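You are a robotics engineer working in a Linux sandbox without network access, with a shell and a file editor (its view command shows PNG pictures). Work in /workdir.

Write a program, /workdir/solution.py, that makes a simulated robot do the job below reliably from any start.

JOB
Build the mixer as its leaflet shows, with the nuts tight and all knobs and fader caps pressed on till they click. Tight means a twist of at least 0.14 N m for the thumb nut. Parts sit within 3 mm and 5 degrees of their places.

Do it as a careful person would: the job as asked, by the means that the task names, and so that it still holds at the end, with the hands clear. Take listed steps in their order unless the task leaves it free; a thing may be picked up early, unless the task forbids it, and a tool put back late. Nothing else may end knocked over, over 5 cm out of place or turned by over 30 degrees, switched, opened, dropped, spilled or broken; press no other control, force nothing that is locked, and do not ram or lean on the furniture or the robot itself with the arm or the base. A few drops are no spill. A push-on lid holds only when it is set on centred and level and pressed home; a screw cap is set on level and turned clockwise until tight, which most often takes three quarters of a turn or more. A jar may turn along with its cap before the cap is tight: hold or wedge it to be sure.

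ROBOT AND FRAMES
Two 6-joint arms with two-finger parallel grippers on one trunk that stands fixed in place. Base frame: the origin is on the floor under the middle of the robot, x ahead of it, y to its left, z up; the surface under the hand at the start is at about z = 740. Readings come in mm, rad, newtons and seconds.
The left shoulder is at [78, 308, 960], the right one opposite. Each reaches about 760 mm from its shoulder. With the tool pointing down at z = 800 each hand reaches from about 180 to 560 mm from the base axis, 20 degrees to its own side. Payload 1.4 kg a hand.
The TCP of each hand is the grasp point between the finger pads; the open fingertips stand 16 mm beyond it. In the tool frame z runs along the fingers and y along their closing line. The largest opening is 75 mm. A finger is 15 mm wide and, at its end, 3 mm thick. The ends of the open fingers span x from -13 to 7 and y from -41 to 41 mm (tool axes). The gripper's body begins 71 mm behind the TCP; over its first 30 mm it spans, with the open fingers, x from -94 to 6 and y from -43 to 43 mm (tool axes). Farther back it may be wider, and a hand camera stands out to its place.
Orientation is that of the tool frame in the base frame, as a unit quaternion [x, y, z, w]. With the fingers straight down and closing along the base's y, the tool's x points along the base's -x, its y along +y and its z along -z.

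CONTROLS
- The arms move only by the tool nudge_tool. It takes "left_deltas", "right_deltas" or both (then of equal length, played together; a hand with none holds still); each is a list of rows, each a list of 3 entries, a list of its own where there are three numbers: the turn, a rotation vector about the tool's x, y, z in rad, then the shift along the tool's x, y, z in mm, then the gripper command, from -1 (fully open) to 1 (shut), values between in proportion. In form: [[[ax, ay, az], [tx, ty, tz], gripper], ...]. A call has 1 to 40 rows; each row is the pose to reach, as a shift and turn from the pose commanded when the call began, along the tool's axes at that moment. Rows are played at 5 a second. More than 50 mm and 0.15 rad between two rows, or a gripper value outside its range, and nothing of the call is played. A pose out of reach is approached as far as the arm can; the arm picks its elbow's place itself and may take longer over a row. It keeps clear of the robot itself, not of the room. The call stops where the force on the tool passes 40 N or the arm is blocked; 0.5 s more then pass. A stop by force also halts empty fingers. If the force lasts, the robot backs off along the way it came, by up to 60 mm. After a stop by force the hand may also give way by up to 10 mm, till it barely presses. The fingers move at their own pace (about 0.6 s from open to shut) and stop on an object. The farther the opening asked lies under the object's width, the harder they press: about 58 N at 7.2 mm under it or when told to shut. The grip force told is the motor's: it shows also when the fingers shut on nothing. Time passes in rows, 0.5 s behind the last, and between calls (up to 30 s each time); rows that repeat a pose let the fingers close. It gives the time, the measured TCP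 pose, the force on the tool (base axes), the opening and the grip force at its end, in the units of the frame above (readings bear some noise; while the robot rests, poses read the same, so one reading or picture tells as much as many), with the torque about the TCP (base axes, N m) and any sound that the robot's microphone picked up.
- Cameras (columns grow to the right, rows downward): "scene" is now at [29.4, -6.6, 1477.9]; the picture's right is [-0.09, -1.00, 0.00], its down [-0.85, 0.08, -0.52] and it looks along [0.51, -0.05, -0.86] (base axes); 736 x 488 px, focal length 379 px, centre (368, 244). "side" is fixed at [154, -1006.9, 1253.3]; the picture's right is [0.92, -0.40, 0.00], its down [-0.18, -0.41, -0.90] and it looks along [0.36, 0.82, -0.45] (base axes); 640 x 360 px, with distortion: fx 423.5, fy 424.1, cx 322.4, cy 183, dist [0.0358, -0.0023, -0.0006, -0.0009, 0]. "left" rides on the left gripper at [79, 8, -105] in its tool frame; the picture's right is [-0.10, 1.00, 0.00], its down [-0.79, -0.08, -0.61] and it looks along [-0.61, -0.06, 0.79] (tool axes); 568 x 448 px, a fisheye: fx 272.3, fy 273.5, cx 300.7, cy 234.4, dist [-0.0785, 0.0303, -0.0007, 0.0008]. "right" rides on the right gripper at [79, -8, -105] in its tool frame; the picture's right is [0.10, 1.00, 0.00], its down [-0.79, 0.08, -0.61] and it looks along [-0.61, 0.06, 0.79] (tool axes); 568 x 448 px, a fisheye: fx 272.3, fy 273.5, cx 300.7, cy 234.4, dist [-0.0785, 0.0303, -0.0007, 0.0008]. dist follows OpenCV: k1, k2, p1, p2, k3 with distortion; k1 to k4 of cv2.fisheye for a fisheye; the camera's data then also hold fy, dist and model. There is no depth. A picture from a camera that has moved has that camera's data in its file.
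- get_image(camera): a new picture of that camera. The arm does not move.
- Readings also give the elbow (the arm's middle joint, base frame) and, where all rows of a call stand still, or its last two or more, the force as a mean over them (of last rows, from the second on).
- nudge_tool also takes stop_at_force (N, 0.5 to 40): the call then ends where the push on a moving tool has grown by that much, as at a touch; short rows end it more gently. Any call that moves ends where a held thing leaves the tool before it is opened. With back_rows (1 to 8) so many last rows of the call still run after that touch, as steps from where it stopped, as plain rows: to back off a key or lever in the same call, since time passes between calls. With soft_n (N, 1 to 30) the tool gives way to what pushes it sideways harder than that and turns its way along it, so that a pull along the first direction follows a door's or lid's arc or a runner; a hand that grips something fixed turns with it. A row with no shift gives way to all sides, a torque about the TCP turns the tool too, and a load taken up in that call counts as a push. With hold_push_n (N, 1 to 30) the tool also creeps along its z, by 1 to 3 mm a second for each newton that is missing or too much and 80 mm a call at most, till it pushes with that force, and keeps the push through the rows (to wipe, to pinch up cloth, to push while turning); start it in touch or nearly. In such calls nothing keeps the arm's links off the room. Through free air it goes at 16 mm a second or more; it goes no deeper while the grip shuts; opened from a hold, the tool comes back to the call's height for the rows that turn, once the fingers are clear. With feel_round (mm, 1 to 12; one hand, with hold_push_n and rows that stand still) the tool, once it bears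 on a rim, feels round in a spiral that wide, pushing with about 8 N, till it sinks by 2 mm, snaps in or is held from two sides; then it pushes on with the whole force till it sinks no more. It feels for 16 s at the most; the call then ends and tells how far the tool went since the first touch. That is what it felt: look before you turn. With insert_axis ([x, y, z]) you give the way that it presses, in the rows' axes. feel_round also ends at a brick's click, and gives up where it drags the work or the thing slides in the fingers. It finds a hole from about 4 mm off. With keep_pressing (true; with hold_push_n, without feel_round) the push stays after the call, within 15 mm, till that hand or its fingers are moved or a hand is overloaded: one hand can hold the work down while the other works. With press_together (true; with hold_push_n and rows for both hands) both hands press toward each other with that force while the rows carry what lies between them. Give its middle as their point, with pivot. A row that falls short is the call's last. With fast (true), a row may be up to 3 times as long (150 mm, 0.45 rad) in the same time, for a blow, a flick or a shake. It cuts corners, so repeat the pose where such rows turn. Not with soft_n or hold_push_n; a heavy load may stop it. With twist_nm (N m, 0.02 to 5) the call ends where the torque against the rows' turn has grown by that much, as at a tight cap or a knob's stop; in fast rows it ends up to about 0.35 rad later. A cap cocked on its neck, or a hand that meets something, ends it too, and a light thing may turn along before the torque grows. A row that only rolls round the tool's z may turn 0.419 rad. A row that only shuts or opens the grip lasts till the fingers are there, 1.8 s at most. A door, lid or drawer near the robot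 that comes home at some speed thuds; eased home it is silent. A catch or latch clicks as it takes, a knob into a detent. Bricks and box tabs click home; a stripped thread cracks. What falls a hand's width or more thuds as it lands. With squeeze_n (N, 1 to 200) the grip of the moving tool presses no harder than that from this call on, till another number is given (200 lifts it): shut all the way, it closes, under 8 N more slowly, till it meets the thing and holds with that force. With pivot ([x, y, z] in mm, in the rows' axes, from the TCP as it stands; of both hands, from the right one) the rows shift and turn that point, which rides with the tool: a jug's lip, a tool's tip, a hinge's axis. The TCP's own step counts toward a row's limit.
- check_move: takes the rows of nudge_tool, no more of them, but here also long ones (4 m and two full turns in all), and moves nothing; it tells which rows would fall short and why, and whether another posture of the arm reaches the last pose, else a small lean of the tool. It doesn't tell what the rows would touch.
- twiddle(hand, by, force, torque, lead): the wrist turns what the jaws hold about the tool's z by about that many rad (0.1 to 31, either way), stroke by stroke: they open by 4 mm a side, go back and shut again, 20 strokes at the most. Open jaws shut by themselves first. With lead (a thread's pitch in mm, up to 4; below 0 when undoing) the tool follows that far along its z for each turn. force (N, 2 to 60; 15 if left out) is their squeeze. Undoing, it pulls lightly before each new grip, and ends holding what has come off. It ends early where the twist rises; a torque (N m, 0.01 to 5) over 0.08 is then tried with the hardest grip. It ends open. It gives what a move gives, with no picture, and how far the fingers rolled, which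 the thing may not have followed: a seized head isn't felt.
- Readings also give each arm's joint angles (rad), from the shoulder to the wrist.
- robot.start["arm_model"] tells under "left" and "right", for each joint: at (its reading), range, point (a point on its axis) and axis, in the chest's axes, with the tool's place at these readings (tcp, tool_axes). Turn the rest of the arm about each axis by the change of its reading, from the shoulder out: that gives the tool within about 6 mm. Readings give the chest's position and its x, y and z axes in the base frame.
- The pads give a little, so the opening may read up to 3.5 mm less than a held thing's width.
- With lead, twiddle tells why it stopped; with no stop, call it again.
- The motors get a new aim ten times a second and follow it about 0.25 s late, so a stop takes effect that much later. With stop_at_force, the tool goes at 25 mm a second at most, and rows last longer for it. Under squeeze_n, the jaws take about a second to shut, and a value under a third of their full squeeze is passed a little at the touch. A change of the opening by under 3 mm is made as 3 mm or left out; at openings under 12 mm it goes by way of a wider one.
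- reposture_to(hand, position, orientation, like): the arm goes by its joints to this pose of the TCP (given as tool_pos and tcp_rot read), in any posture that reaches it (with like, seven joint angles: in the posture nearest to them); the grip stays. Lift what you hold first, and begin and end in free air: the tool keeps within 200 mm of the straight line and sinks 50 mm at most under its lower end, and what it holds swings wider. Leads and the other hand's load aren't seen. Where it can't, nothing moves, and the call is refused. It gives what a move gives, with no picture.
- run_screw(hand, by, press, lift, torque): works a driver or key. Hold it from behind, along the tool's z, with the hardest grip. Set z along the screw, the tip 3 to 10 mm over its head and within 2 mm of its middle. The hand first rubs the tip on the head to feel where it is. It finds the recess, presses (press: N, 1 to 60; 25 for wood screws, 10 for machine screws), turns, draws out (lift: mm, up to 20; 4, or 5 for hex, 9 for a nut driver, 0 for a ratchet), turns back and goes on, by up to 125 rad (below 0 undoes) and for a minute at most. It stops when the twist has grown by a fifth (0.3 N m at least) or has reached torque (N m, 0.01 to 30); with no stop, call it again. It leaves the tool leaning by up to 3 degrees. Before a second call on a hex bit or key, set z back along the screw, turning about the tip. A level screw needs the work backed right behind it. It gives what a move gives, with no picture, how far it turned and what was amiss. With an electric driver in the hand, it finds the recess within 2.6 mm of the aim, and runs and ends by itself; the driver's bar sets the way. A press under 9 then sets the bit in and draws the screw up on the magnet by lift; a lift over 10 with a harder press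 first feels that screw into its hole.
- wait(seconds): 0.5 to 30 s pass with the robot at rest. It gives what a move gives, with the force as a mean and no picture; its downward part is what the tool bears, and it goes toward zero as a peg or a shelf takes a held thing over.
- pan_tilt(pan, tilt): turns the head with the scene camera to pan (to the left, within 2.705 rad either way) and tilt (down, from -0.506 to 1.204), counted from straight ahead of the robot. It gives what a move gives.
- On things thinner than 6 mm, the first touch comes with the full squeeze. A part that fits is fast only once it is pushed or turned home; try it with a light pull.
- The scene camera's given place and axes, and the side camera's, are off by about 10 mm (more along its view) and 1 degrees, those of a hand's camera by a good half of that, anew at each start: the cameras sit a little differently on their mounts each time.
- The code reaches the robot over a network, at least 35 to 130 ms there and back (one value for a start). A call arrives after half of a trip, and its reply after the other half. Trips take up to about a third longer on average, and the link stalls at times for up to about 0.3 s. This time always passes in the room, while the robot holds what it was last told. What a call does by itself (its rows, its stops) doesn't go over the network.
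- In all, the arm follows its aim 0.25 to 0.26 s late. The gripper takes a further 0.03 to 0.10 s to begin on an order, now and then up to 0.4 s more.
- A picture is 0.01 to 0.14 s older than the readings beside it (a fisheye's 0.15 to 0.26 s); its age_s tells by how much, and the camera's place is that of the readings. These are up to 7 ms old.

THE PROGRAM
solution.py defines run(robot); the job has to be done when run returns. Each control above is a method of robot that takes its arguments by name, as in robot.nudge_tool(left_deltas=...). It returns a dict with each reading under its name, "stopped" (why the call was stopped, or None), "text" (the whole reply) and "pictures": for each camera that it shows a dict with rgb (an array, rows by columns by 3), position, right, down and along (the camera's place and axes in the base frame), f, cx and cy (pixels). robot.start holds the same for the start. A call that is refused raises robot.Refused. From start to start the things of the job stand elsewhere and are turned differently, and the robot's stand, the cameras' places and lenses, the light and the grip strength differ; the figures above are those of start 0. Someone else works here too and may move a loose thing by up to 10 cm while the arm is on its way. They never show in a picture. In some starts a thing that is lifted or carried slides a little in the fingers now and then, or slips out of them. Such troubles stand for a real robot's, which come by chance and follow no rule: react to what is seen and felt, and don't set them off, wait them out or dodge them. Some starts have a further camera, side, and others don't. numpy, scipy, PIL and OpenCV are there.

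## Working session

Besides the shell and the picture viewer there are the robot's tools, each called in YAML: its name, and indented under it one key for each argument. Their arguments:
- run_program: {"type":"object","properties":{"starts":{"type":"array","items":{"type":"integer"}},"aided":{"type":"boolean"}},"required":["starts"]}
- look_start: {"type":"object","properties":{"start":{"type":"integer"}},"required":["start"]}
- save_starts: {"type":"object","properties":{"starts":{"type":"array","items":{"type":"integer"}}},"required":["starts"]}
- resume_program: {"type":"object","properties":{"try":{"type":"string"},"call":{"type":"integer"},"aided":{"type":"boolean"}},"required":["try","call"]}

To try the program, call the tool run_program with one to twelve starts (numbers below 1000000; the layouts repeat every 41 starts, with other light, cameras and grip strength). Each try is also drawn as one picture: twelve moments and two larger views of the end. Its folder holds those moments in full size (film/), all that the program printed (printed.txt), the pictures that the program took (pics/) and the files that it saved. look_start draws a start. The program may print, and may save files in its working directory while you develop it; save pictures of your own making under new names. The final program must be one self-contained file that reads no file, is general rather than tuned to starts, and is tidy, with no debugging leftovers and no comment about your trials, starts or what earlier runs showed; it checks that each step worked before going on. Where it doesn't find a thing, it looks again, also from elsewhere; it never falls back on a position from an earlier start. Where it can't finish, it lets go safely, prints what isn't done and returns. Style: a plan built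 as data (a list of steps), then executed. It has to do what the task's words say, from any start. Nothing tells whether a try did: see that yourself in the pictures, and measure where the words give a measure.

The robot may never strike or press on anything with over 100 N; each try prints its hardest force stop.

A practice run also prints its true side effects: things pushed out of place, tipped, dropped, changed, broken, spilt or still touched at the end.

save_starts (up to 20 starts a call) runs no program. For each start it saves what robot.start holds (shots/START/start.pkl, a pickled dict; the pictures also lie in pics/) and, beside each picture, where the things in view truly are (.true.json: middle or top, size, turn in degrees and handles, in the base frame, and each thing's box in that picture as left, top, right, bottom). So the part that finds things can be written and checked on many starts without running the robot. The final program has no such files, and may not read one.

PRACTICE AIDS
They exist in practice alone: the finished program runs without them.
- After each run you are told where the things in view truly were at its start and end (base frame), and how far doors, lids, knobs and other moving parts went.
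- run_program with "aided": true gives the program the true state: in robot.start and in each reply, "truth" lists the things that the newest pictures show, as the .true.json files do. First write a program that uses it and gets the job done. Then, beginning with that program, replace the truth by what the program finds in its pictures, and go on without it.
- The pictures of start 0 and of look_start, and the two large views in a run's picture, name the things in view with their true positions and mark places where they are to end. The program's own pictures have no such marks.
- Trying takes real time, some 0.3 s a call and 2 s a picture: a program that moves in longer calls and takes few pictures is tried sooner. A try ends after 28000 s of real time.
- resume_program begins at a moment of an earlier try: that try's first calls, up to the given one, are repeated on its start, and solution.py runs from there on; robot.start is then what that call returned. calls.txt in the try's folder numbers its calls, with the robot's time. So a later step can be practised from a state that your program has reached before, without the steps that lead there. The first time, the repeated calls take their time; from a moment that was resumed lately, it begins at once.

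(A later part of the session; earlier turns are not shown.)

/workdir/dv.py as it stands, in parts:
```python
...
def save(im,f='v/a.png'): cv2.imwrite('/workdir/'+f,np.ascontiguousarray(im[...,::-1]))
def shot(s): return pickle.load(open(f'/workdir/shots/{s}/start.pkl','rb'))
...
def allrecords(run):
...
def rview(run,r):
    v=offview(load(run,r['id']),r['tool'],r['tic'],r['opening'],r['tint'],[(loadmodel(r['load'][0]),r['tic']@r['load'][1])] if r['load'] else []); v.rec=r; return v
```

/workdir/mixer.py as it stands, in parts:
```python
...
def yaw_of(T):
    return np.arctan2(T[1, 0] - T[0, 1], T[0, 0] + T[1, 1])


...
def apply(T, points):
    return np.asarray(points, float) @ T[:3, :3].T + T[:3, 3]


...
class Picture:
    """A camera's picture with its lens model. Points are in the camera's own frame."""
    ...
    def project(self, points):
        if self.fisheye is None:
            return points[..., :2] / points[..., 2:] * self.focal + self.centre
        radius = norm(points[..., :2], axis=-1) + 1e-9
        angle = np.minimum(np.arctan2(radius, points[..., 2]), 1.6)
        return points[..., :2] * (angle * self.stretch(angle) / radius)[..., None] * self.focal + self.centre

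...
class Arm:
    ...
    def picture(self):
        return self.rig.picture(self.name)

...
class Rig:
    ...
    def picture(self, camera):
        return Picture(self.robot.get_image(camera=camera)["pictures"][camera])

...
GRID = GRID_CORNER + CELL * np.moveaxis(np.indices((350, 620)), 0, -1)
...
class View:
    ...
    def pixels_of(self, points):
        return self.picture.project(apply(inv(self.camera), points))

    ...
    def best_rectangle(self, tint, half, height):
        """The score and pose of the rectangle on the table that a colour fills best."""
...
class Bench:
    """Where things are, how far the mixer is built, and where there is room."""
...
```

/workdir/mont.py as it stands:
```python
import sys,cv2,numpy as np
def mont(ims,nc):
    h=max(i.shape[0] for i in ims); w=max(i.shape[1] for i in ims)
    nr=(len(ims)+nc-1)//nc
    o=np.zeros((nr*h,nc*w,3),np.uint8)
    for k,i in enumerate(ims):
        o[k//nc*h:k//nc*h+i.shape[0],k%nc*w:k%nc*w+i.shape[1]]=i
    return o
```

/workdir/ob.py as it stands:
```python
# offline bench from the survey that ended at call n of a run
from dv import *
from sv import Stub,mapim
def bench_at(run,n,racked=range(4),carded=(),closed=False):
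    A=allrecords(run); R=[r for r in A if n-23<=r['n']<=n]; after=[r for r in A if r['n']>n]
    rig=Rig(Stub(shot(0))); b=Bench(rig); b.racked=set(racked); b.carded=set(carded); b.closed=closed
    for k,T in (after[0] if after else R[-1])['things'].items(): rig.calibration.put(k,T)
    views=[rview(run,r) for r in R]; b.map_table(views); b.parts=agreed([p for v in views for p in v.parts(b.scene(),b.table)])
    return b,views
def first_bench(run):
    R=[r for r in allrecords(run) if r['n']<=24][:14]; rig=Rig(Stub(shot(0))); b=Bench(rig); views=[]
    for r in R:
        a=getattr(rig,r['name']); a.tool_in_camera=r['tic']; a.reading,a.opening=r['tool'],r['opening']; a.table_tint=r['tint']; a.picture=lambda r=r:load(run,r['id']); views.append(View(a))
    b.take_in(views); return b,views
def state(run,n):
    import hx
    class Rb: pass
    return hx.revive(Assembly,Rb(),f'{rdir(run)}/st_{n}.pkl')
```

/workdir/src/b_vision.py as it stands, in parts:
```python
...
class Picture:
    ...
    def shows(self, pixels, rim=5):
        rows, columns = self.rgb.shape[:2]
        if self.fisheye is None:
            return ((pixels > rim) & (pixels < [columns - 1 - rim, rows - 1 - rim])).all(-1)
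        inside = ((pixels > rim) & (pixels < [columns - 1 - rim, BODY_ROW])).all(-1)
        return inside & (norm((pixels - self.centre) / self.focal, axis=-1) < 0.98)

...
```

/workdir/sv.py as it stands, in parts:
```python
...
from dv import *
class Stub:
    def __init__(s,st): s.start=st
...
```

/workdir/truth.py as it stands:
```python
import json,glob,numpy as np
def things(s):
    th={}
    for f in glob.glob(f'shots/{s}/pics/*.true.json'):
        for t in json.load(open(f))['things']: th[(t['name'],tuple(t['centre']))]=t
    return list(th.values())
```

```bash
cd /workdir && cat > t63.py <<'E'
from ob import *
run='043_start45'
R=[r for r in allrecords(run)][:14]; views=[rview(run,r) for r in R]
rig=Rig(Stub(shot(0))); b=Bench(rig)
ims=[]
for v in views:
    s,T=v.best_rectangle("pale",(125,90),2)
    px=v.pixels_of(np.array([[760,-406,742.]]))[0]
    c=None
    if v.picture.shows(px[None])[0]:
        x,y=px.astype(int); c=(v.tint[y-3:y+4,x-3:x+4].mean((0,1)),v.light[y-3:y+4,x-3:x+4].mean())
    print(v.rec['n'],v.rec['name'],'%.2f'%s,T[:2,3],round(yaw_of(T)/DEG),px,c,v.arm.table_tint)
    if v.rec['name']=='right':
        im=v.picture.rgb.copy(); e=cv2.morphologyEx(v.masks['pale'].astype(np.uint8),cv2.MORPH_GRADIENT,np.ones((2,2)))>0; im[e]=(255,0,255); ims.append(im[::-1,::-1])
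save(np.vstack([np.hstack(ims[:3]),np.hstack(ims[3:6])]))
E
python3 t63.py; cat src/b_vision.py
```

```text
# ---------------------------------------------------------------- pictures and outline fitting

ANY = (-1, -1, -1)
OPPONENT = np.array([[0.4, 0.55, 0.25], [0.95, -1.05, 0.1], [0.45, 0.45, -0.9]])
BODY_ROW = 325  # the gripper's body fills a hand camera's picture from this row on


class Picture:
    """A camera's picture with its lens model. Points are in the camera's own frame."""

    def __init__(self, data):
        self.rgb = np.asarray(data["rgb"])
        axes = Rotation.from_matrix(np.array([data["right"], data["down"], data["along"]]).T)
        self.pose = pose(axes.as_matrix(), data["position"])
        self.focal = np.array([data["f"], data.get("fy", data["f"])])
        self.centre = np.array([data["cx"], data["cy"]])
        self.fisheye = data["dist"] if data.get("model") == "fisheye" else None

    def stretch(self, angle):
        return np.polyval([*self.fisheye[::-1], 1], angle ** 2)

    def project(self, points):
        if self.fisheye is None:
            return points[..., :2] / points[..., 2:] * self.focal + self.centre
        radius = norm(points[..., :2], axis=-1) + 1e-9
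        angle = np.minimum(np.arctan2(radius, points[..., 2]), 1.6)
        return points[..., :2] * (angle * self.stretch(angle) / radius)[..., None] * self.focal + self.centre

    def rays(self, pixels):
        flat = (np.asarray(pixels, float) - self.centre) / self.focal
        radius = norm(flat, axis=-1) + 1e-9
        angle = np.arctan(radius)
        if self.fisheye is not None:
            for _ in range(8):
                angle = radius / self.stretch(angle)
        return np.concatenate([flat * (np.sin(angle) / radius)[..., None], np.cos(angle)[..., None]], -1)

    def shows(self, pixels, rim=5):
        rows, columns = self.rgb.shape[:2]
        if self.fisheye is None:
            return ((pixels > rim) & (pixels < [columns - 1 - rim, rows - 1 - rim])).all(-1)
        inside = ((pixels > rim) & (pixels < [columns - 1 - rim, BODY_ROW])).all(-1)
        return inside & (norm((pixels - self.centre) / self.focal, axis=-1) < 0.98)

    def colours(self, pixels):
        pixels = pixels.astype(np.float32)
        return cv2.remap(self.rgb, pixels[..., 0], pixels[..., 1], cv2.INTER_LINEAR).astype(float)

    @functools.lru_cache(maxsize=4)
    def gradients(self, blur):
        smooth = cv2.GaussianBlur(self.rgb.astype(np.float32), (0, 0), blur)
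        level = cv2.GaussianBlur(smooth.mean(2), (0, 0), 3)[..., None]
        gain = (130 / (level + 30)) ** 0.7 * blur / 8
        smooth = smooth @ OPPONENT.T.astype(np.float32)
        return [cv2.Sobel(smooth, cv2.CV_32F, *way) * gain for way in ((1, 0), (0, 1))]


class Solid:
    """A convex body between two matching polygons. flat: a mark on a surface; vivid: known by its hue alone."""

    def __init__(self, lower, upper, top, side=None, tracked=True, flat=False, vivid=False):
        V = self.corners = np.vstack([lower, upper]).astype(float)
        n = len(lower)
        i, j = np.arange(n), (np.arange(n) + 1) % n
        self.middle = V.mean(0)
        self.radius = norm(V - self.middle, axis=1).max()
        normals = np.vstack([np.cross(V[j + n] - V[i], V[i + n] - V[j]), np.cross(V[1] - V[0], V[2] - V[1]),
                             np.cross(V[n + 1] - V[n], V[n + 2] - V[n + 1])])
        faces = np.vstack([(V[i] + V[j] + V[i + n] + V[j + n]) / 4, V[:n].mean(0), V[n:].mean(0)])
        outward = np.sign(((faces - self.middle) * normals).sum(1))
        self.normals = normals * (outward / norm(normals, axis=1))[:, None]
        self.offsets = (self.normals * faces).sum(1)
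        edges = np.vstack([np.c_[i + n, j + n, i, 0 * i + n + 1], np.c_[i, j, i, 0 * i + n], np.c_[j, j + n, i, j]])
        self.edges = edges[:n] if flat else edges  # two corners and two faces each
        self.sharp = (self.normals[self.edges[:, 2]] * self.normals[self.edges[:, 3]]).sum(1) < 0.6
        side = np.multiply(top, 0.62) if side is None else side
        self.colours = np.where((self.normals[:, 2] > 0.6)[:, None] | flat, top, side).astype(float)
        self.tracked, self.vivid = tracked, vivid

    def at(self, T):
        other = copy.copy(self)
        other.corners, other.middle, other.normals = apply(T, self.corners), apply(T, self.middle), self.normals @ T[:3, :3].T
        other.offsets = self.offsets + other.normals @ T[:3, 3]
        return other


def box(xs, ys, zs, *colours, **options):
    ring = [(xs[0], ys[0]), (xs[1], ys[0]), (xs[1], ys[1]), (xs[0], ys[1])]
    return Solid(*([(x, y, z) for x, y in ring] for z in zs), *colours, **options)


def around(middle, half):
    return middle - half, middle + half


def cylinder(x, y, radius, zs, *colours, sides=16, **options):
    angles = np.arange(sides) * 2 * np.pi / sides
    ring = np.c_[np.cos(angles), np.sin(angles)] * 2 / (1 + np.cos(np.pi / sides))
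    rings = (np.c_[ring * r + (x, y), np.full(sides, z)] for r, z in zip(np.broadcast_to(radius, 2), zs))
    return Solid(*rings, *colours, **options)


def cast(scene, rays):
    """Colour, index and distance of the solid that each ray meets. scene: (solids, pose) pairs."""
    colour, index, depth = np.full((len(rays), 3), -1.0), np.full(len(rays), -1), np.full(len(rays), np.inf)
    count = itertools.count()
    for solids, T in scene:
        eye, ways = -T[:3, 3] @ T[:3, :3], rays @ T[:3, :3]
        for solid, k in zip(solids, count):
            sight = solid.middle - eye
            tangent = sight @ sight - solid.radius ** 2
            near = np.nonzero(ways @ sight > (np.sqrt(tangent) if tangent > 0 else -np.inf))[0]
            if len(near):
                slope = ways[near] @ solid.normals.T
                reach = (solid.offsets - solid.normals @ eye) / np.where(abs(slope) < 1e-9, 1e-9, slope)
                entries = np.where(slope <= -1e-9, reach, -np.inf)
                entry, leave = entries.max(1), np.where(slope > -1e-9, reach, np.inf).min(1)
                hit = (0 < entry) & (entry < leave) & (entry < depth[near])
                near = near[hit]
                colour[near], index[near], depth[near] = solid.colours[entries.argmax(1)[hit]], k, entry[hit]
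    return colour, index, depth


class Outline:
    """The visible edge points of a model, with their normals and colour steps in a picture."""

    def __init__(self, picture, solids, T, others=(), spacing=4.0):
        self.picture = picture
        eye = -T[:3, 3] @ T[:3, :3]
        ends, owner = [], []
        for k, solid in enumerate(solids):
            if solid.tracked:
                a, b = (solid.normals @ eye > solid.offsets)[solid.edges[:, 2:]].T
                ends.append(solid.corners[solid.edges[(a != b) | (a & b & solid.sharp), :2]])
                owner += [k] * len(ends[-1])
        ends = np.vstack(ends)
        lengths = norm(np.diff(picture.project(apply(T, ends)), axis=1)[:, 0], axis=1)
        counts = np.minimum(lengths / spacing + np.arange(len(ends)) * 0.618 % 1, 60).astype(int)
        edge = np.repeat(np.arange(len(ends)), counts)
        part = (np.arange(len(edge)) - (np.cumsum(counts) - counts)[edge] + 0.5) / counts[edge]
        along = (ends[:, 1] - ends[:, 0])[edge]
        self.points, self.owner = ends[edge, 0] + part[:, None] * along, np.array(owner, int)[edge]
        self.pixels = picture.project(apply(T, self.points))
        along = picture.project(apply(T, self.points + along * 1e-3)) - self.pixels
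        self.normals = along[:, ::-1] * [-1, 1] / (norm(along, axis=1)[:, None] + 1e-12)
        self.steps, self.vivid = np.zeros_like(self.points), np.array([solid.vivid for solid in solids])[self.owner]
        self.keep(picture.shows(self.pixels))
        beside = np.vstack([self.pixels + 0.6 * self.normals, self.pixels - 0.6 * self.normals])
        colour, index, depth = (np.array(np.split(a, 2)) for a in cast([(solids, T), *others], picture.rays(beside)))
        own = index == self.owner
        in_front = np.where(own, np.inf, depth).min(0) > norm(apply(T, self.points), axis=1) - 6
        unknown = colour[..., 0] < 0
        steps = (colour[0] - colour[1]) @ OPPONENT.T
        sizes = norm(steps, axis=1)
        steps[self.vivid, 0] = 0
        self.steps = np.where(unknown.any(0)[:, None], 0, steps / (norm(steps, axis=1)[:, None] + 1e-9))
        self.keep(own.any(0) & in_front & (unknown.any(0) | (sizes > 22)) & ~(unknown.all(0) & own.all(0)))

    def __len__(self):
        return len(self.points)

    def keep(self, which):
        for name in ("points", "owner", "pixels", "normals", "steps", "vivid"):
            setattr(self, name, getattr(self, name)[which])

    def response(self, offsets, blur):
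        """How strongly the picture shows each point's edge at the given pixel offsets from it."""
        at = (self.pixels[:, None] + offsets).astype(np.float32)
        gx, gy = (cv2.remap(g, at[..., 0], at[..., 1], cv2.INTER_CUBIC if blur < 1 else cv2.INTER_LINEAR)
                  for g in self.picture.gradients(blur))
        nx, ny = self.normals.T[..., None, None].astype(np.float32)
        across, along = gx * nx + gy * ny, gy * nx - gx * ny
        size = norm(across, axis=-1)
        terms = across * self.steps[:, None].astype(np.float32)
        hue = terms[..., 1] + terms[..., 2]
        expected = hue + np.where(self.vivid[:, None], np.minimum(0.7 * abs(across[..., 0]), 2 * hue), terms[..., 0])
        match = np.where(self.steps.any(1)[:, None], expected, 0.7 * size)
        return match * np.clip(match / (np.hypot(size, 1.5 * norm(along, axis=-1)) + 1e-3), 0, 1)

    def nearest_edges(self, reach):
        """For each point the offset of the best edge along its normal, and a weight for it."""
        way = np.arange(-reach - 0.5, reach + 0.51, 0.5)
        offsets, aside = way[:, None] * self.normals[:, None], 0.8 * self.normals[:, None, ::-1] * [1, -1]
        r = sum(self.response(offsets + s * aside, 0.8 if reach < 6 else 1.2) for s in (-1, 1)) / 2
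        mid = r[:, 1:-1]
        peaks = (mid >= r[:, :-2]) & (mid > r[:, 2:]) & (mid > 2.2)
        merit = peaks * mid / (mid + 6) * np.exp(-0.7 * (way[1:-1] / reach) ** 2)
        best = merit.argmax(1)
        a, b, c = (r[np.arange(len(r)), best + k] for k in range(3))
        between = 0.25 * np.clip((a - c) / np.minimum(a - 2 * b + c, -1e-6), -1, 1)
        return way[best + 1] + between, (merit.max(1) > 0) * b / (b + 6)

    def jacobian(self, T, normals):
        """Pixel shifts along the normals for a small turn and shift of the model in its own frame."""
        points = apply(T, self.points)
        pixels = self.picture.project(points)
        slopes = np.stack([((self.picture.project(points + 0.01 * axis) - pixels) * normals).sum(1) * 100
                           for axis in T[:3, :3].T], 1)
        return np.c_[np.cross(self.points, slopes), slopes]


class Fit:
    """A model drawn onto a picture's edges, from `start`, and held near `guess` by `spread`."""

    def __init__(self, picture, solids, guess, spread, others=(), start=None, reaches=(10, 6, 4, 2.5, 2), spacing=4.0):
        self.pose, self.quality, self.merit = guess if start is None else start, 0.0, 0.0
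        prior = np.diag(np.asarray(spread, float) ** -2)
        for reach in reaches:
            outline = Outline(picture, solids, self.pose, others, spacing)
            if len(outline) < 8:
                return
            offsets, strength = outline.nearest_edges(reach)
            A, away, x = outline.jacobian(self.pose, outline.normals), untwist(inv(guess) @ self.pose), np.zeros(6)
            for limit in np.geomspace(reach * 1.3, max(reach * 0.4, 1.3), 6):
                weights = strength * np.clip(1 - ((offsets - A @ x) / limit) ** 2, 0, 1) ** 2 / (reach * 0.35) ** 2
                x = np.linalg.solve(A.T @ (A * weights[:, None]) + prior, A.T @ (weights * offsets) - prior @ away)
            self.pose = self.pose @ twist(x)
        self.outline, self.found = outline, (strength > 0) & (abs(offsets - A @ x) < 1)
        self.quality = self.found.mean()
        self.merit = self.quality * len(outline) ** 0.3


def likely_poses(picture, solids, T, others, slide, roll, zoom, count):
    """Poses near T whose outlines match best when slid (px), rolled and zoomed in the picture."""
    outline = Outline(picture, solids, T, others, 5.0)
    if len(outline) < 8:
        return []
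    outline.keep(np.random.default_rng(0).permutation(len(outline))[:300])
    n, step, middle = len(outline), 2.5, outline.pixels.mean(0)
    spokes = outline.pixels - middle
    size = norm(spokes, axis=1).max()
    half, pad = int(slide / step) + 1, int(size * np.hypot(roll, zoom) / step) + 2
    line = np.arange(-half - pad, half + pad + 1) * step
    r = outline.response(np.stack(np.meshgrid(line, line), -1).reshape(-1, 2), 1.6).reshape(n, len(line), -1)
    windows = np.lib.stride_tricks.sliding_window_view(r / (r + 6), (2 * half + 1,) * 2, axis=(1, 2))
    trials = []
    for angle, scale in itertools.product(*(np.arange(-int(v * size / 4), int(v * size / 4) + 1) * 4 / size
                                            for v in (roll, zoom))):
        warped = (1 + scale) * spokes @ about_z(angle)[:2, :2]
        column, row = (np.round((warped - spokes) / step).astype(int) + pad).T
        scores = windows[np.arange(n), row, column].sum(0)
        best = np.array(np.unravel_index(scores.argmax(), scores.shape))
        trials.append((scores.max(), middle + warped + step * (best[::-1] - half)))
    chosen, poses = [], []
    for _, pixels in sorted(trials, key=lambda trial: -trial[0]):
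        if len(chosen) < count and all(norm(pixels - other, axis=1).mean() > 5 for other in chosen):
            chosen.append(pixels)
            X, damping = T, np.diag(np.array([0.01, 0.01, 0.05, 30, 30, 30]) ** -2)
            for _ in range(3):
                A = np.vstack([outline.jacobian(X, axis) for axis in np.eye(2)])
                miss = (pixels - picture.project(apply(X, outline.points))).T.ravel()
                X = X @ twist(np.linalg.solve(A.T @ A / n + damping, A.T @ miss / n))
            poses.append(X)
    return poses


def locate(picture, solids, guess, spread, others=(), slide=40, roll=6 * DEG, zoom=0.08, count=3):
    """The best fit of a model whose pose in the camera's frame is roughly known."""
    starts = [guess] + likely_poses(picture, solids, guess, others, slide, roll, zoom, count)
    return max((Fit(picture, solids, guess, spread, others, start) for start in starts), key=lambda fit: fit.merit)

Traceback (most recent call last):
  File "/workdir/t63.py", line 4, in <module>
    rig=Rig(Stub(shot(0))); b=Bench(rig)
  File "/workdir/mixer.py", line 772, in __init__
    self.favourite_roll, self.setbacks = 0.0, (Trouble, ValueError, robot.Refused)
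                                                                    ^^^^^^^^^^^^^
AttributeError: 'Stub' object has no attribute 'Refused'
```

View /workdir/v/a.png

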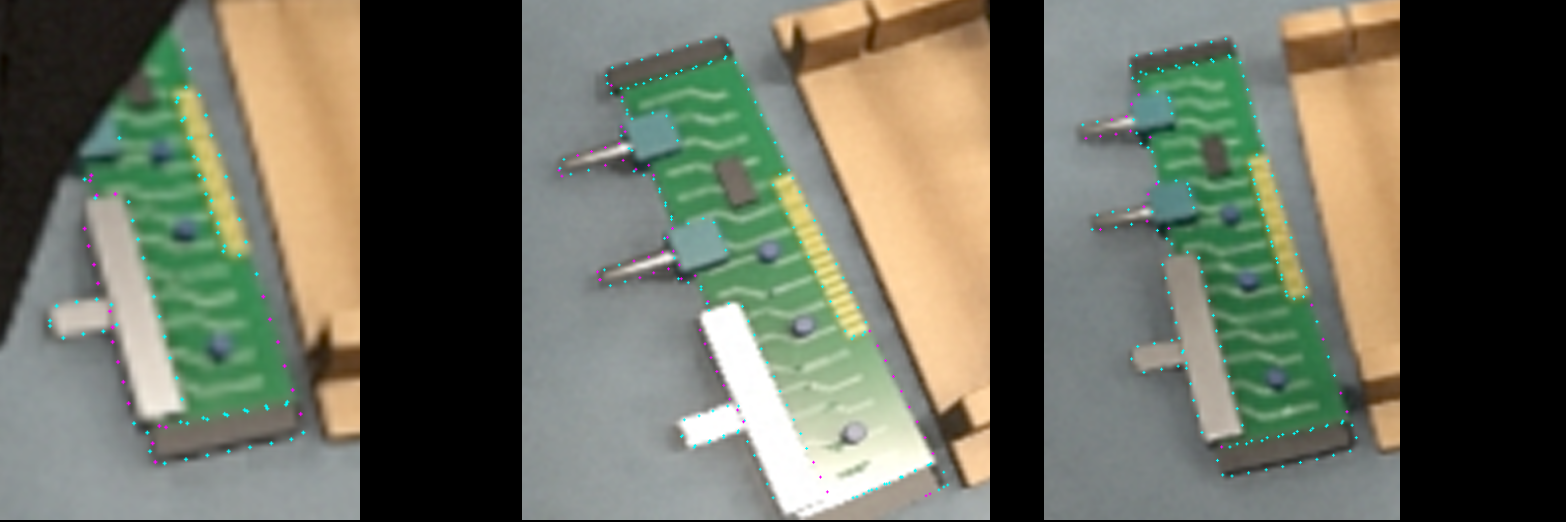

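```bash
cd /workdir && grep -n "class Stub" -A4 sv.py && sed -i 's/^class Stub:/class Stub:\n    Refused=KeyError/' sv.py && python3 t63.py
```

```text
3:class Stub:
4-    def __init__(s,st): s.start=st
5-def offline(path,s):
6-    d=pickle.load(open(path,'rb')); st=d.get('start') or shot(s); rig=Rig(Stub(st)); views=[]
7-    for a in rig.arms: a.tool_in_camera=d['tic'][a.name]
4 left 0.60 [ 715. -445.] 38 [ 69.94 311.  ] (array([ 0.14, -0.18]), np.float32(232.96284)) [-0.1   0.02]
5 right 0.81 [850. 660.] 0 [102.79 212.03] (array([0.01, 0.01]), np.float32(264.8107)) [-0.01 -0.01]
7 left 0.72 [ 885. -155.] 90 [ 23.51 230.66] None [-0.1   0.02]
8 right 0.68 [550. 695.] 172 [123.23 287.75] (array([0.01, 0.01]), np.float32(264.86356)) [-0.01 -0.01]
10 left 0.73 [885.  50.] 90 [ 43.02 232.28] (array([ 0.13, -0.15]), np.float32(206.72487)) [-0.1   0.02]
11 right 0.22 [945. 730.] 90 [175.66 225.2 ] (array([0.01, 0.01]), np.float32(264.8808)) [-0.01 -0.01]
13 left 0.93 [ 695. -395.] 38 [188.83 288.94] (array([ 0.15, -0.17]), np.float32(253.87518)) [-0.1   0.02]
14 right 0.82 [325. 625.] 90 [122.06 181.81] (array([0.01, 0.01]), np.float32(264.82123)) [-0.01 -0.01]
16 left 0.66 [ 885. -125.] 90 [ 60.59 222.23] (array([ 0.08, -0.1 ]), np.float32(181.79674)) [-0.1   0.02]
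17 right 0.37 [ 295. -535.] 90 [277.82 242.24] (array([ 0.12, -0.08]), np.float32(134.6509)) [-0.01 -0.01]
19 left 0.75 [ 570. -700.] 0 [155.44 337.72] None [-0.1   0.02]
20 right 0.23 [720. -55.] 172 [311.48 213.14] (array([0.01, 0.01]), np.float32(264.8558)) [-0.01 -0.01]
22 left 0.94 [ 690. -380.] 38 [168.55 272.83] (array([ 0.14, -0.15]), np.float32(204.13)) [-0.1   0.02]
23 right 0.54 [ 275. -275.] 0 [279.63 326.03] None [-0.01 -0.01]
```

View /workdir/v/a.png

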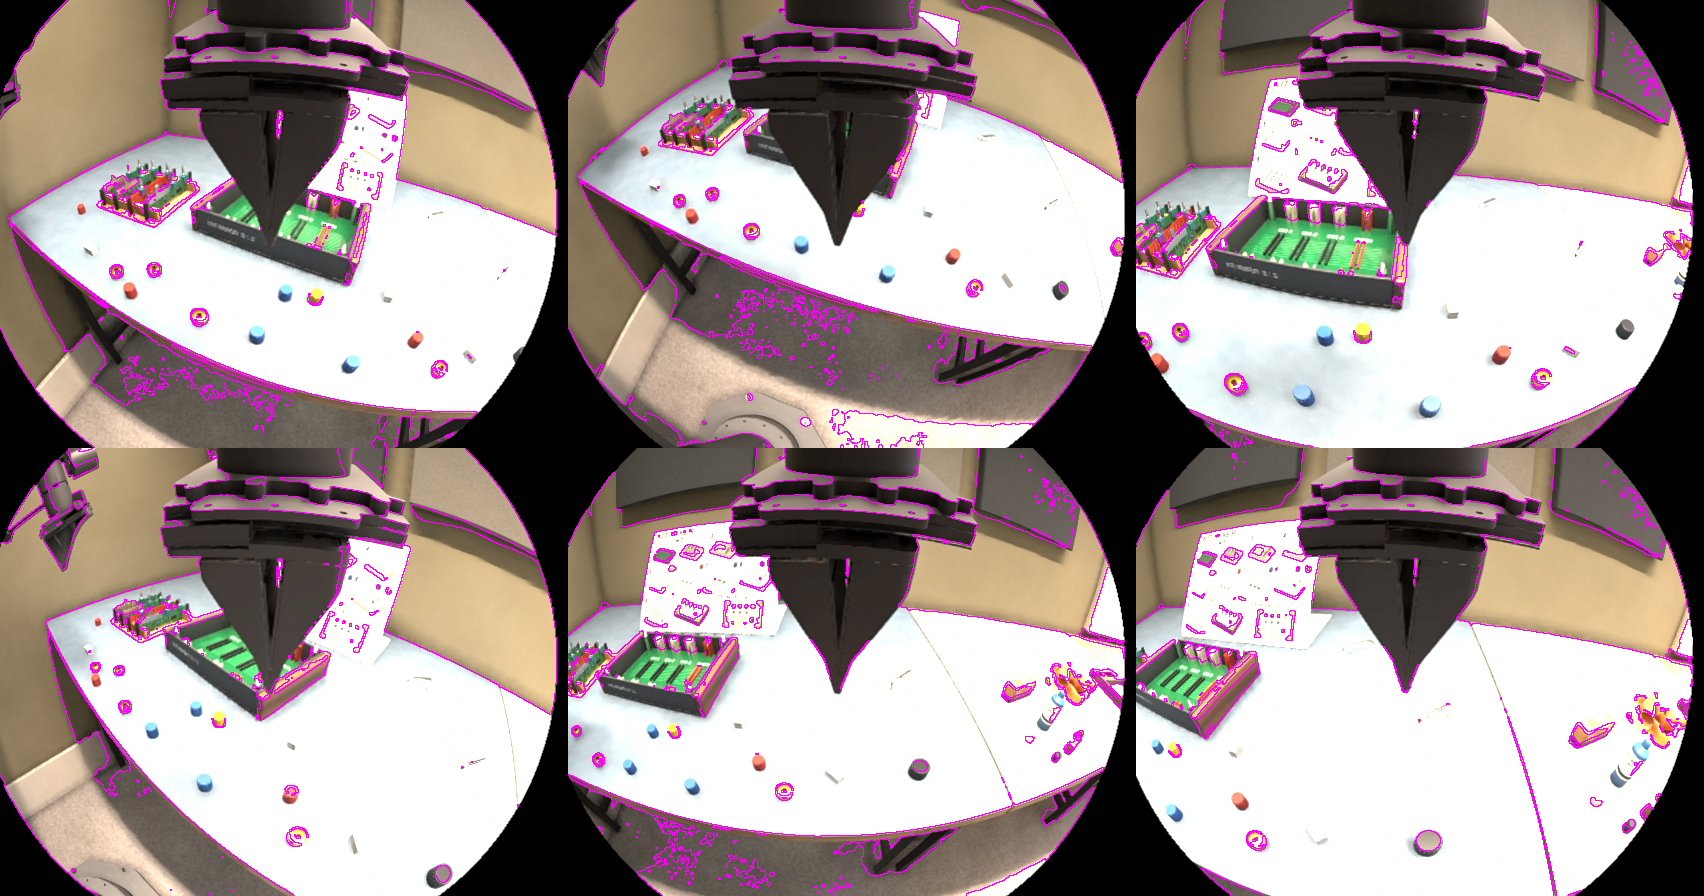

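```bash
cd /workdir && cat > t64.py <<'E'
import glob,cv2,numpy as np,json,sys
def st(f):
    im=cv2.imread(f); m=np.zeros(im.shape[:2],bool); yy,xx=np.indices(m.shape); m=(np.hypot(xx-300,yy-234)<260)
    g=im.max(-1)[m]; return im.mean(-1)[m].mean(), (im.min(-1)[m]>250).mean()
for r in sys.argv[1:]:
  for d in sorted(glob.glob(f'runs/{r}*')):
    out=d[5:]
    for cam in('left','right'):
        fs=sorted(glob.glob(d+f'/pics/*_{cam}.png'),key=lambda x:int(x.split('/')[-1].split('_')[0]))
        if not fs: continue
        sel=fs[:8]; s=np.array([st(f) for f in sel])
        out+=' | %s start mean %3.0f sat %.2f; survey mean %3.0f sat %.2f max %.2f'%(cam[0],s[0,0],s[0,1],s[1:,0].mean(),s[1:,1].mean(),s[1:,1].max())
    print(out)
E
python3 t64.py 042 040 039 037 2>&1 | grep -v Warn; cat runs/042_start45/pics/000_right.json; echo; python3 - <<'E'
import cv2,numpy as np
a=[cv2.imread(f'/workdir/runs/042_start45/pics/{n}.png') for n in('000_right','000_left','015_left')]
s=cv2.imread('/workdir/runs/042_start45/pics/000_scene.png'); s=cv2.resize(s,(676,448))
cv2.imwrite('/workdir/v/a.png',np.vstack([np.hstack([x[::-1,::-1] for x in a[:2]]),np.hstack([a[2][::-1,::-1],s[:,54:622]])]))
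E
```

```text
042_start41 | l start mean  79 sat 0.00; survey mean  72 sat 0.00 max 0.00 | r start mean  77 sat 0.00; survey mean  81 sat 0.00 max 0.00
042_start42 | l start mean  71 sat 0.00; survey mean  73 sat 0.00 max 0.00 | r start mean  78 sat 0.00; survey mean  90 sat 0.00 max 0.00
042_start45 | l start mean  60 sat 0.00; survey mean  68 sat 0.00 max 0.00 | r start mean 164 sat 0.29; survey mean 170 sat 0.35 max 0.52
042_start46 | l start mean  91 sat 0.03; survey mean 104 sat 0.03 max 0.05 | r start mean  96 sat 0.00; survey mean  98 sat 0.00 max 0.00
040_start12 | l start mean  79 sat 0.00; survey mean  87 sat 0.00 max 0.00 | r start mean  97 sat 0.01; survey mean 111 sat 0.01 max 0.03
040_start13 | l start mean  81 sat 0.00; survey mean 102 sat 0.00 max 0.01 | r start mean  87 sat 0.00; survey mean 107 sat 0.00 max 0.00
040_start15 | l start mean  61 sat 0.00; survey mean  79 sat 0.00 max 0.00 | r start mean  83 sat 0.00; survey mean  88 sat 0.00 max 0.00
040_start2 | l start mean  70 sat 0.00; survey mean  80 sat 0.00 max 0.00 | r start mean  56 sat 0.00; survey mean  69 sat 0.00 max 0.00
040_start21 | l start mean  88 sat 0.00; survey mean  93 sat 0.00 max 0.00 | r start mean 102 sat 0.01; survey mean 111 sat 0.02 max 0.03
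040_start3 | l start mean  73 sat 0.00; survey mean  77 sat 0.00 max 0.00 | r start mean  88 sat 0.00; survey mean  92 sat 0.00 max 0.00
040_start7 | l start mean  65 sat 0.00; survey mean  79 sat 0.00 max 0.00 | r start mean  83 sat 0.00; survey mean  89 sat 0.00 max 0.00
040_start9 | l start mean  75 sat 0.00; survey mean  78 sat 0.00 max 0.00 | r start mean  80 sat 0.00; survey mean  92 sat 0.00 max 0.00
039_start11 | l start mean  69 sat 0.00; survey mean  77 sat 0.00 max 0.00 | r start mean  66 sat 0.00; survey mean  82 sat 0.00 max 0.00
039_start14 | l start mean  76 sat 0.00; survey mean  90 sat 0.00 max 0.01 | r start mean  74 sat 0.00; survey mean  74 sat 0.00 max 0.00
039_start15 | l start mean  61 sat 0.00; survey mean  79 sat 0.00 max 0.00 | r start mean  83 sat 0.00; survey mean  88 sat 0.00 max 0.00
039_start18 | l start mean  93 sat 0.01; survey mean  94 sat 0.00 max 0.01 | r start mean  78 sat 0.00; survey mean  93 sat 0.00 max 0.00
039_start19 | l start mean  79 sat 0.00; survey mean 100 sat 0.01 max 0.04 | r start mean 109 sat 0.02; survey mean 116 sat 0.01 max 0.03
039_start20 | l start mean  78 sat 0.00; survey mean  84 sat 0.00 max 0.00 | r start mean  91 sat 0.00; survey mean  96 sat 0.00 max 0.00
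039_start21 | l start mean  88 sat 0.00; survey mean  93 sat 0.00 max 0.00 | r start mean 102 sat 0.01; survey mean 111 sat 0.02 max 0.03
039_start22 | l start mean  73 sat 0.00; survey mean  87 sat 0.00 max 0.01 | r start mean  78 sat 0.00; survey mean  82 sat 0.00 max 0.00
039_start23 | l start mean  61 sat 0.00; survey mean  76 sat 0.00 max 0.00 | r start mean  77 sat 0.00; survey mean  84 sat 0.00 max 0.00
039_start6 | l start mean  76 sat 0.00; survey mean  84 sat 0.00 max 0.00 | r start mean  83 sat 0.00; survey mean  89 sat 0.00 max 0.00
037_start11 | l start mean  69 sat 0.00; survey mean  77 sat 0.00 max 0.00 | r start mean  66 sat 0.00; survey mean  82 sat 0.00 max 0.00
037_start17 | l start mean  73 sat 0.00; survey mean  78 sat 0.00 max 0.00 | r start mean  70 sat 0.00; survey mean  79 sat 0.00 max 0.00
037_start41 | l start mean  79 sat 0.00; survey mean  72 sat 0.00 max 0.00 | r start mean  77 sat 0.00; survey mean  81 sat 0.00 max 0.00
037_start6 | l start mean  76 sat 0.00; survey mean  84 sat 0.00 max 0.00 | r start mean  83 sat 0.00; survey mean  90 sat 0.00 max 0.00
037_start8 | l start mean  71 sat 0.00; survey mean  85 sat 0.00 max 0.00 | r start mean 102 sat 0.00; survey mean 102 sat 0.00 max 0.00
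037_start9 | l start mean  75 sat 0.00; survey mean  78 sat 0.00 max 0.00 | r start mean  80 sat 0.00; survey mean  92 sat 0.00 max 0.00
{"position": [261.9, -206.9, 1073.6], "right": [-0.1006, 0.9949, 0.0034], "down": [0.7877, 0.0776, 0.6112], "along": [0.6078, 0.0642, -0.7915], "f": 272.3, "cx": 300.7, "cy": 234.4, "fy": 273.5, "dist": [-0.0785, 0.0303, -0.0007, 0.0008], "model": "fisheye", "age_s": 0.215}
```

View /workdir/v/a.png

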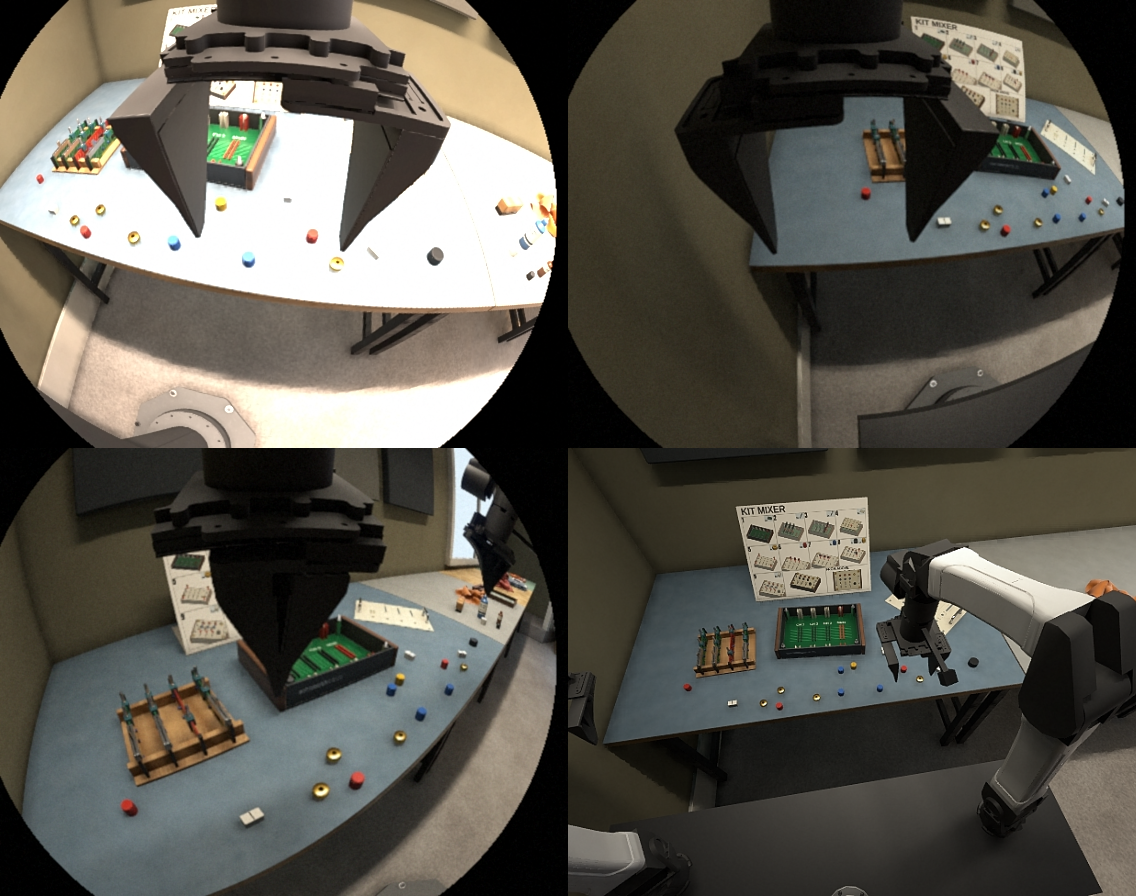

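save_starts:
  starts: [43,44,47,48,49,50,51,52,53,54,55,56,57,58,59,60,61,62,63,64]

```text
shots/43: start.pkl, pics/000_scene.true.json, pics/000_right.true.json, pics/000_left.true.json, pics/000_side.true.json
shots/44: start.pkl, pics/000_scene.true.json, pics/000_right.true.json, pics/000_left.true.json, pics/000_side.true.json
shots/47: start.pkl, pics/000_scene.true.json, pics/000_right.true.json, pics/000_left.true.json, pics/000_side.true.json
shots/48: start.pkl, pics/000_scene.true.json, pics/000_right.true.json, pics/000_left.true.json, pics/000_side.true.json
shots/49: start.pkl, pics/000_scene.true.json, pics/000_right.true.json, pics/000_left.true.json, pics/000_side.true.json
shots/50: start.pkl, pics/000_scene.true.json, pics/000_right.true.json, pics/000_left.true.json, pics/000_side.true.json
shots/51: start.pkl, pics/000_scene.true.json, pics/000_right.true.json, pics/000_left.true.json, pics/000_side.true.json
shots/52: start.pkl, pics/000_scene.true.json, pics/000_right.true.json, pics/000_left.true.json, pics/000_side.true.json
shots/53: start.pkl, pics/000_scene.true.json, pics/000_right.true.json, pics/000_left.true.json, pics/000_side.true.json
shots/54: start.pkl, pics/000_scene.true.json, pics/000_right.true.json, pics/000_left.true.json, pics/000_side.true.json
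shots/55: start.pkl, pics/000_scene.true.json, pics/000_right.true.json, pics/000_left.true.json, pics/000_side.true.json
shots/56: start.pkl, pics/000_scene.true.json, pics/000_right.true.json, pics/000_left.true.json, pics/000_side.true.json
shots/57: start.pkl, pics/000_scene.true.json, pics/000_right.true.json, pics/000_left.true.json, pics/000_side.true.json
shots/58: start.pkl, pics/000_scene.true.json, pics/000_right.true.json, pics/000_left.true.json, pics/000_side.true.json
shots/59: start.pkl, pics/000_scene.true.json, pics/000_right.true.json, pics/000_left.true.json, pics/000_side.true.json
shots/60: start.pkl, pics/000_scene.true.json, pics/000_right.true.json, pics/000_left.true.json, pics/000_side.true.json
shots/61: start.pkl, pics/000_scene.true.json, pics/000_right.true.json, pics/000_left.true.json, pics/000_side.true.json
shots/62: start.pkl, pics/000_scene.true.json, pics/000_right.true.json, pics/000_left.true.json, pics/000_side.true.json
shots/63: start.pkl, pics/000_scene.true.json, pics/000_right.true.json, pics/000_left.true.json, pics/000_side.true.json
shots/64: start.pkl, pics/000_scene.true.json, pics/000_right.true.json, pics/000_left.true.json, pics/000_side.true.json
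```

save_starts:
  starts: [82,83,84,85,86,87,88,89,90,91,92,93,94,95,96,97,98,99,100,101]

```text
shots/82: start.pkl, pics/000_scene.true.json, pics/000_right.true.json, pics/000_left.true.json, pics/000_side.true.json
shots/83: start.pkl, pics/000_scene.true.json, pics/000_right.true.json, pics/000_left.true.json, pics/000_side.true.json
shots/84: start.pkl, pics/000_scene.true.json, pics/000_right.true.json, pics/000_left.true.json, pics/000_side.true.json
shots/85: start.pkl, pics/000_scene.true.json, pics/000_right.true.json, pics/000_left.true.json, pics/000_side.true.json
shots/86: start.pkl, pics/000_scene.true.json, pics/000_right.true.json, pics/000_left.true.json, pics/000_side.true.json
shots/87: start.pkl, pics/000_scene.true.json, pics/000_right.true.json, pics/000_left.true.json, pics/000_side.true.json
shots/88: start.pkl, pics/000_scene.true.json, pics/000_right.true.json, pics/000_left.true.json, pics/000_side.true.json
shots/89: start.pkl, pics/000_scene.true.json, pics/000_right.true.json, pics/000_left.true.json, pics/000_side.true.json
shots/90: start.pkl, pics/000_scene.true.json, pics/000_right.true.json, pics/000_left.true.json, pics/000_side.true.json
shots/91: start.pkl, pics/000_scene.true.json, pics/000_right.true.json, pics/000_left.true.json, pics/000_side.true.json
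shots/92: start.pkl, pics/000_scene.true.json, pics/000_right.true.json, pics/000_left.true.json, pics/000_side.true.json
shots/93: start.pkl, pics/000_scene.true.json, pics/000_right.true.json, pics/000_left.true.json, pics/000_side.true.json
shots/94: start.pkl, pics/000_scene.true.json, pics/000_right.true.json, pics/000_left.true.json, pics/000_side.true.json
shots/95: start.pkl, pics/000_scene.true.json, pics/000_right.true.json, pics/000_left.true.json, pics/000_side.true.json
shots/96: start.pkl, pics/000_scene.true.json, pics/000_right.true.json, pics/000_left.true.json, pics/000_side.true.json
shots/97: start.pkl, pics/000_scene.true.json, pics/000_right.true.json, pics/000_left.true.json, pics/000_side.true.json
shots/98: start.pkl, pics/000_scene.true.json, pics/000_right.true.json, pics/000_left.true.json, pics/000_side.true.json
shots/99: start.pkl, pics/000_scene.true.json, pics/000_right.true.json, pics/000_left.true.json, pics/000_side.true.json
shots/100: start.pkl, pics/000_scene.true.json, pics/000_right.true.json, pics/000_left.true.json, pics/000_side.true.json
shots/101: start.pkl, pics/000_scene.true.json, pics/000_right.true.json, pics/000_left.true.json, pics/000_side.true.json
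```

save_starts:
  starts: [123,124,125,126,127,128,129,130,131,132,133,134,135,136,137,138,139,140,141,142]

```text
shots/123: start.pkl, pics/000_scene.true.json, pics/000_right.true.json, pics/000_left.true.json, pics/000_side.true.json
shots/124: start.pkl, pics/000_scene.true.json, pics/000_right.true.json, pics/000_left.true.json, pics/000_side.true.json
shots/125: start.pkl, pics/000_scene.true.json, pics/000_right.true.json, pics/000_left.true.json, pics/000_side.true.json
shots/126: start.pkl, pics/000_scene.true.json, pics/000_right.true.json, pics/000_left.true.json, pics/000_side.true.json
shots/127: start.pkl, pics/000_scene.true.json, pics/000_right.true.json, pics/000_left.true.json, pics/000_side.true.json
shots/128: start.pkl, pics/000_scene.true.json, pics/000_right.true.json, pics/000_left.true.json, pics/000_side.true.json
shots/129: start.pkl, pics/000_scene.true.json, pics/000_right.true.json, pics/000_left.true.json, pics/000_side.true.json
shots/130: start.pkl, pics/000_scene.true.json, pics/000_right.true.json, pics/000_left.true.json, pics/000_side.true.json
shots/131: start.pkl, pics/000_scene.true.json, pics/000_right.true.json, pics/000_left.true.json, pics/000_side.true.json
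shots/132: start.pkl, pics/000_scene.true.json, pics/000_right.true.json, pics/000_left.true.json, pics/000_side.true.json
shots/133: start.pkl, pics/000_scene.true.json, pics/000_right.true.json, pics/000_left.true.json, pics/000_side.true.json
shots/134: start.pkl, pics/000_scene.true.json, pics/000_right.true.json, pics/000_left.true.json, pics/000_side.true.json
shots/135: start.pkl, pics/000_scene.true.json, pics/000_right.true.json, pics/000_left.true.json, pics/000_side.true.json
shots/136: start.pkl, pics/000_scene.true.json, pics/000_right.true.json, pics/000_left.true.json, pics/000_side.true.json
shots/137: start.pkl, pics/000_scene.true.json, pics/000_right.true.json, pics/000_left.true.json, pics/000_side.true.json
shots/138: start.pkl, pics/000_scene.true.json, pics/000_right.true.json, pics/000_left.true.json, pics/000_side.true.json
shots/139: start.pkl, pics/000_scene.true.json, pics/000_right.true.json, pics/000_left.true.json, pics/000_side.true.json
shots/140: start.pkl, pics/000_scene.true.json, pics/000_right.true.json, pics/000_left.true.json, pics/000_side.true.json
shots/141: start.pkl, pics/000_scene.true.json, pics/000_right.true.json, pics/000_left.true.json, pics/000_side.true.json
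shots/142: start.pkl, pics/000_scene.true.json, pics/000_right.true.json, pics/000_left.true.json, pics/000_side.true.json
```

```bash
cd /workdir && cat > t65.py <<'E'
from dv import *
rows=[]
for d in glob.glob('shots/*'):
    s=int(d.split('/')[1]); st=shot(s)
    for cam in('left','right'):
        p=Picture(st['pictures'][cam]); g=GRID[130:200:2,170:470:2]; P=np.dstack([g,np.full(g.shape[:2],740.)]).reshape(-1,3)
        px=p.project(apply(inv(p.pose),P)); px=px[p.shows(px)].astype(int); c=p.rgb[px[:,1],px[:,0]].astype(float)
        c=c[c.max(1)>35]; rows.append((np.percentile(c.max(1),60),s,cam,(c.min(1)>250).mean(),p.rgb.mean()))
rows.sort()
print(len(rows)); print([ (int(r[0]),r[1],r[2][0]) for r in rows[:8]]); print(np.percentile([r[0] for r in rows],[5,25,50,75,90,95]))
for r in rows[-16:]: print(r)
im=[shot(r[1])['pictures'][r[2]]['rgb'][::-2,::-2] for r in rows[-9:]+rows[:3]]
save(np.vstack([np.hstack(im[k:k+4]) for k in(0,4,8)]))
E
python3 t65.py
```

```text
170
[(88, 53, 'r'), (94, 24, 'r'), (95, 97, 'r'), (99, 2, 'r'), (99, 58, 'r'), (105, 94, 'r'), (107, 24, 'l'), (107, 141, 'r')]
[108.45 128.25 144.   160.   171.   179.  ]
(np.float64(172.0), 124, 'right', np.float64(0.07131678962664878), np.float64(83.77161536929913))
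(np.float64(173.0), 21, 'left', np.float64(0.0), np.float64(77.68657387030517))
(np.float64(174.0), 0, 'left', np.float64(0.0007032348804500703), np.float64(70.43254579560697))
(np.float64(174.0), 87, 'left', np.float64(0.09812543392733164), np.float64(69.16414633635144))
(np.float64(175.0), 140, 'left', np.float64(0.007988380537400145), np.float64(68.53340747610665))
(np.float64(176.0), 3, 'left', np.float64(0.0), np.float64(66.12461487676056))
(np.float64(179.0), 20, 'left', np.float64(0.10848225522275359), np.float64(71.33516856346412))
(np.float64(179.0), 127, 'left', np.float64(0.0022365805168986083), np.float64(68.93893438757546))
(np.float64(180.0), 47, 'left', np.float64(0.1479276391115182), np.float64(78.8168424610161))
(np.float64(180.0), 100, 'left', np.float64(0.0002239140170174653), np.float64(75.01229512491616))
(np.float64(183.0), 19, 'right', np.float64(0.014743049705139006), np.float64(97.4470390048625))
(np.float64(183.0), 21, 'right', np.float64(0.027611301369863013), np.float64(90.28603653169014))
(np.float64(183.0), 60, 'left', np.float64(0.05558300395256917), np.float64(75.05722354963112))
(np.float64(187.5999999999999), 19, 'left', np.float64(0.0), np.float64(71.85293925008384))
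(np.float64(196.0), 98, 'left', np.float64(0.0694153272769625), np.float64(75.11282276995306))
(np.float64(215.0), 18, 'left', np.float64(0.002561117578579744), np.float64(84.13049783073441))
```

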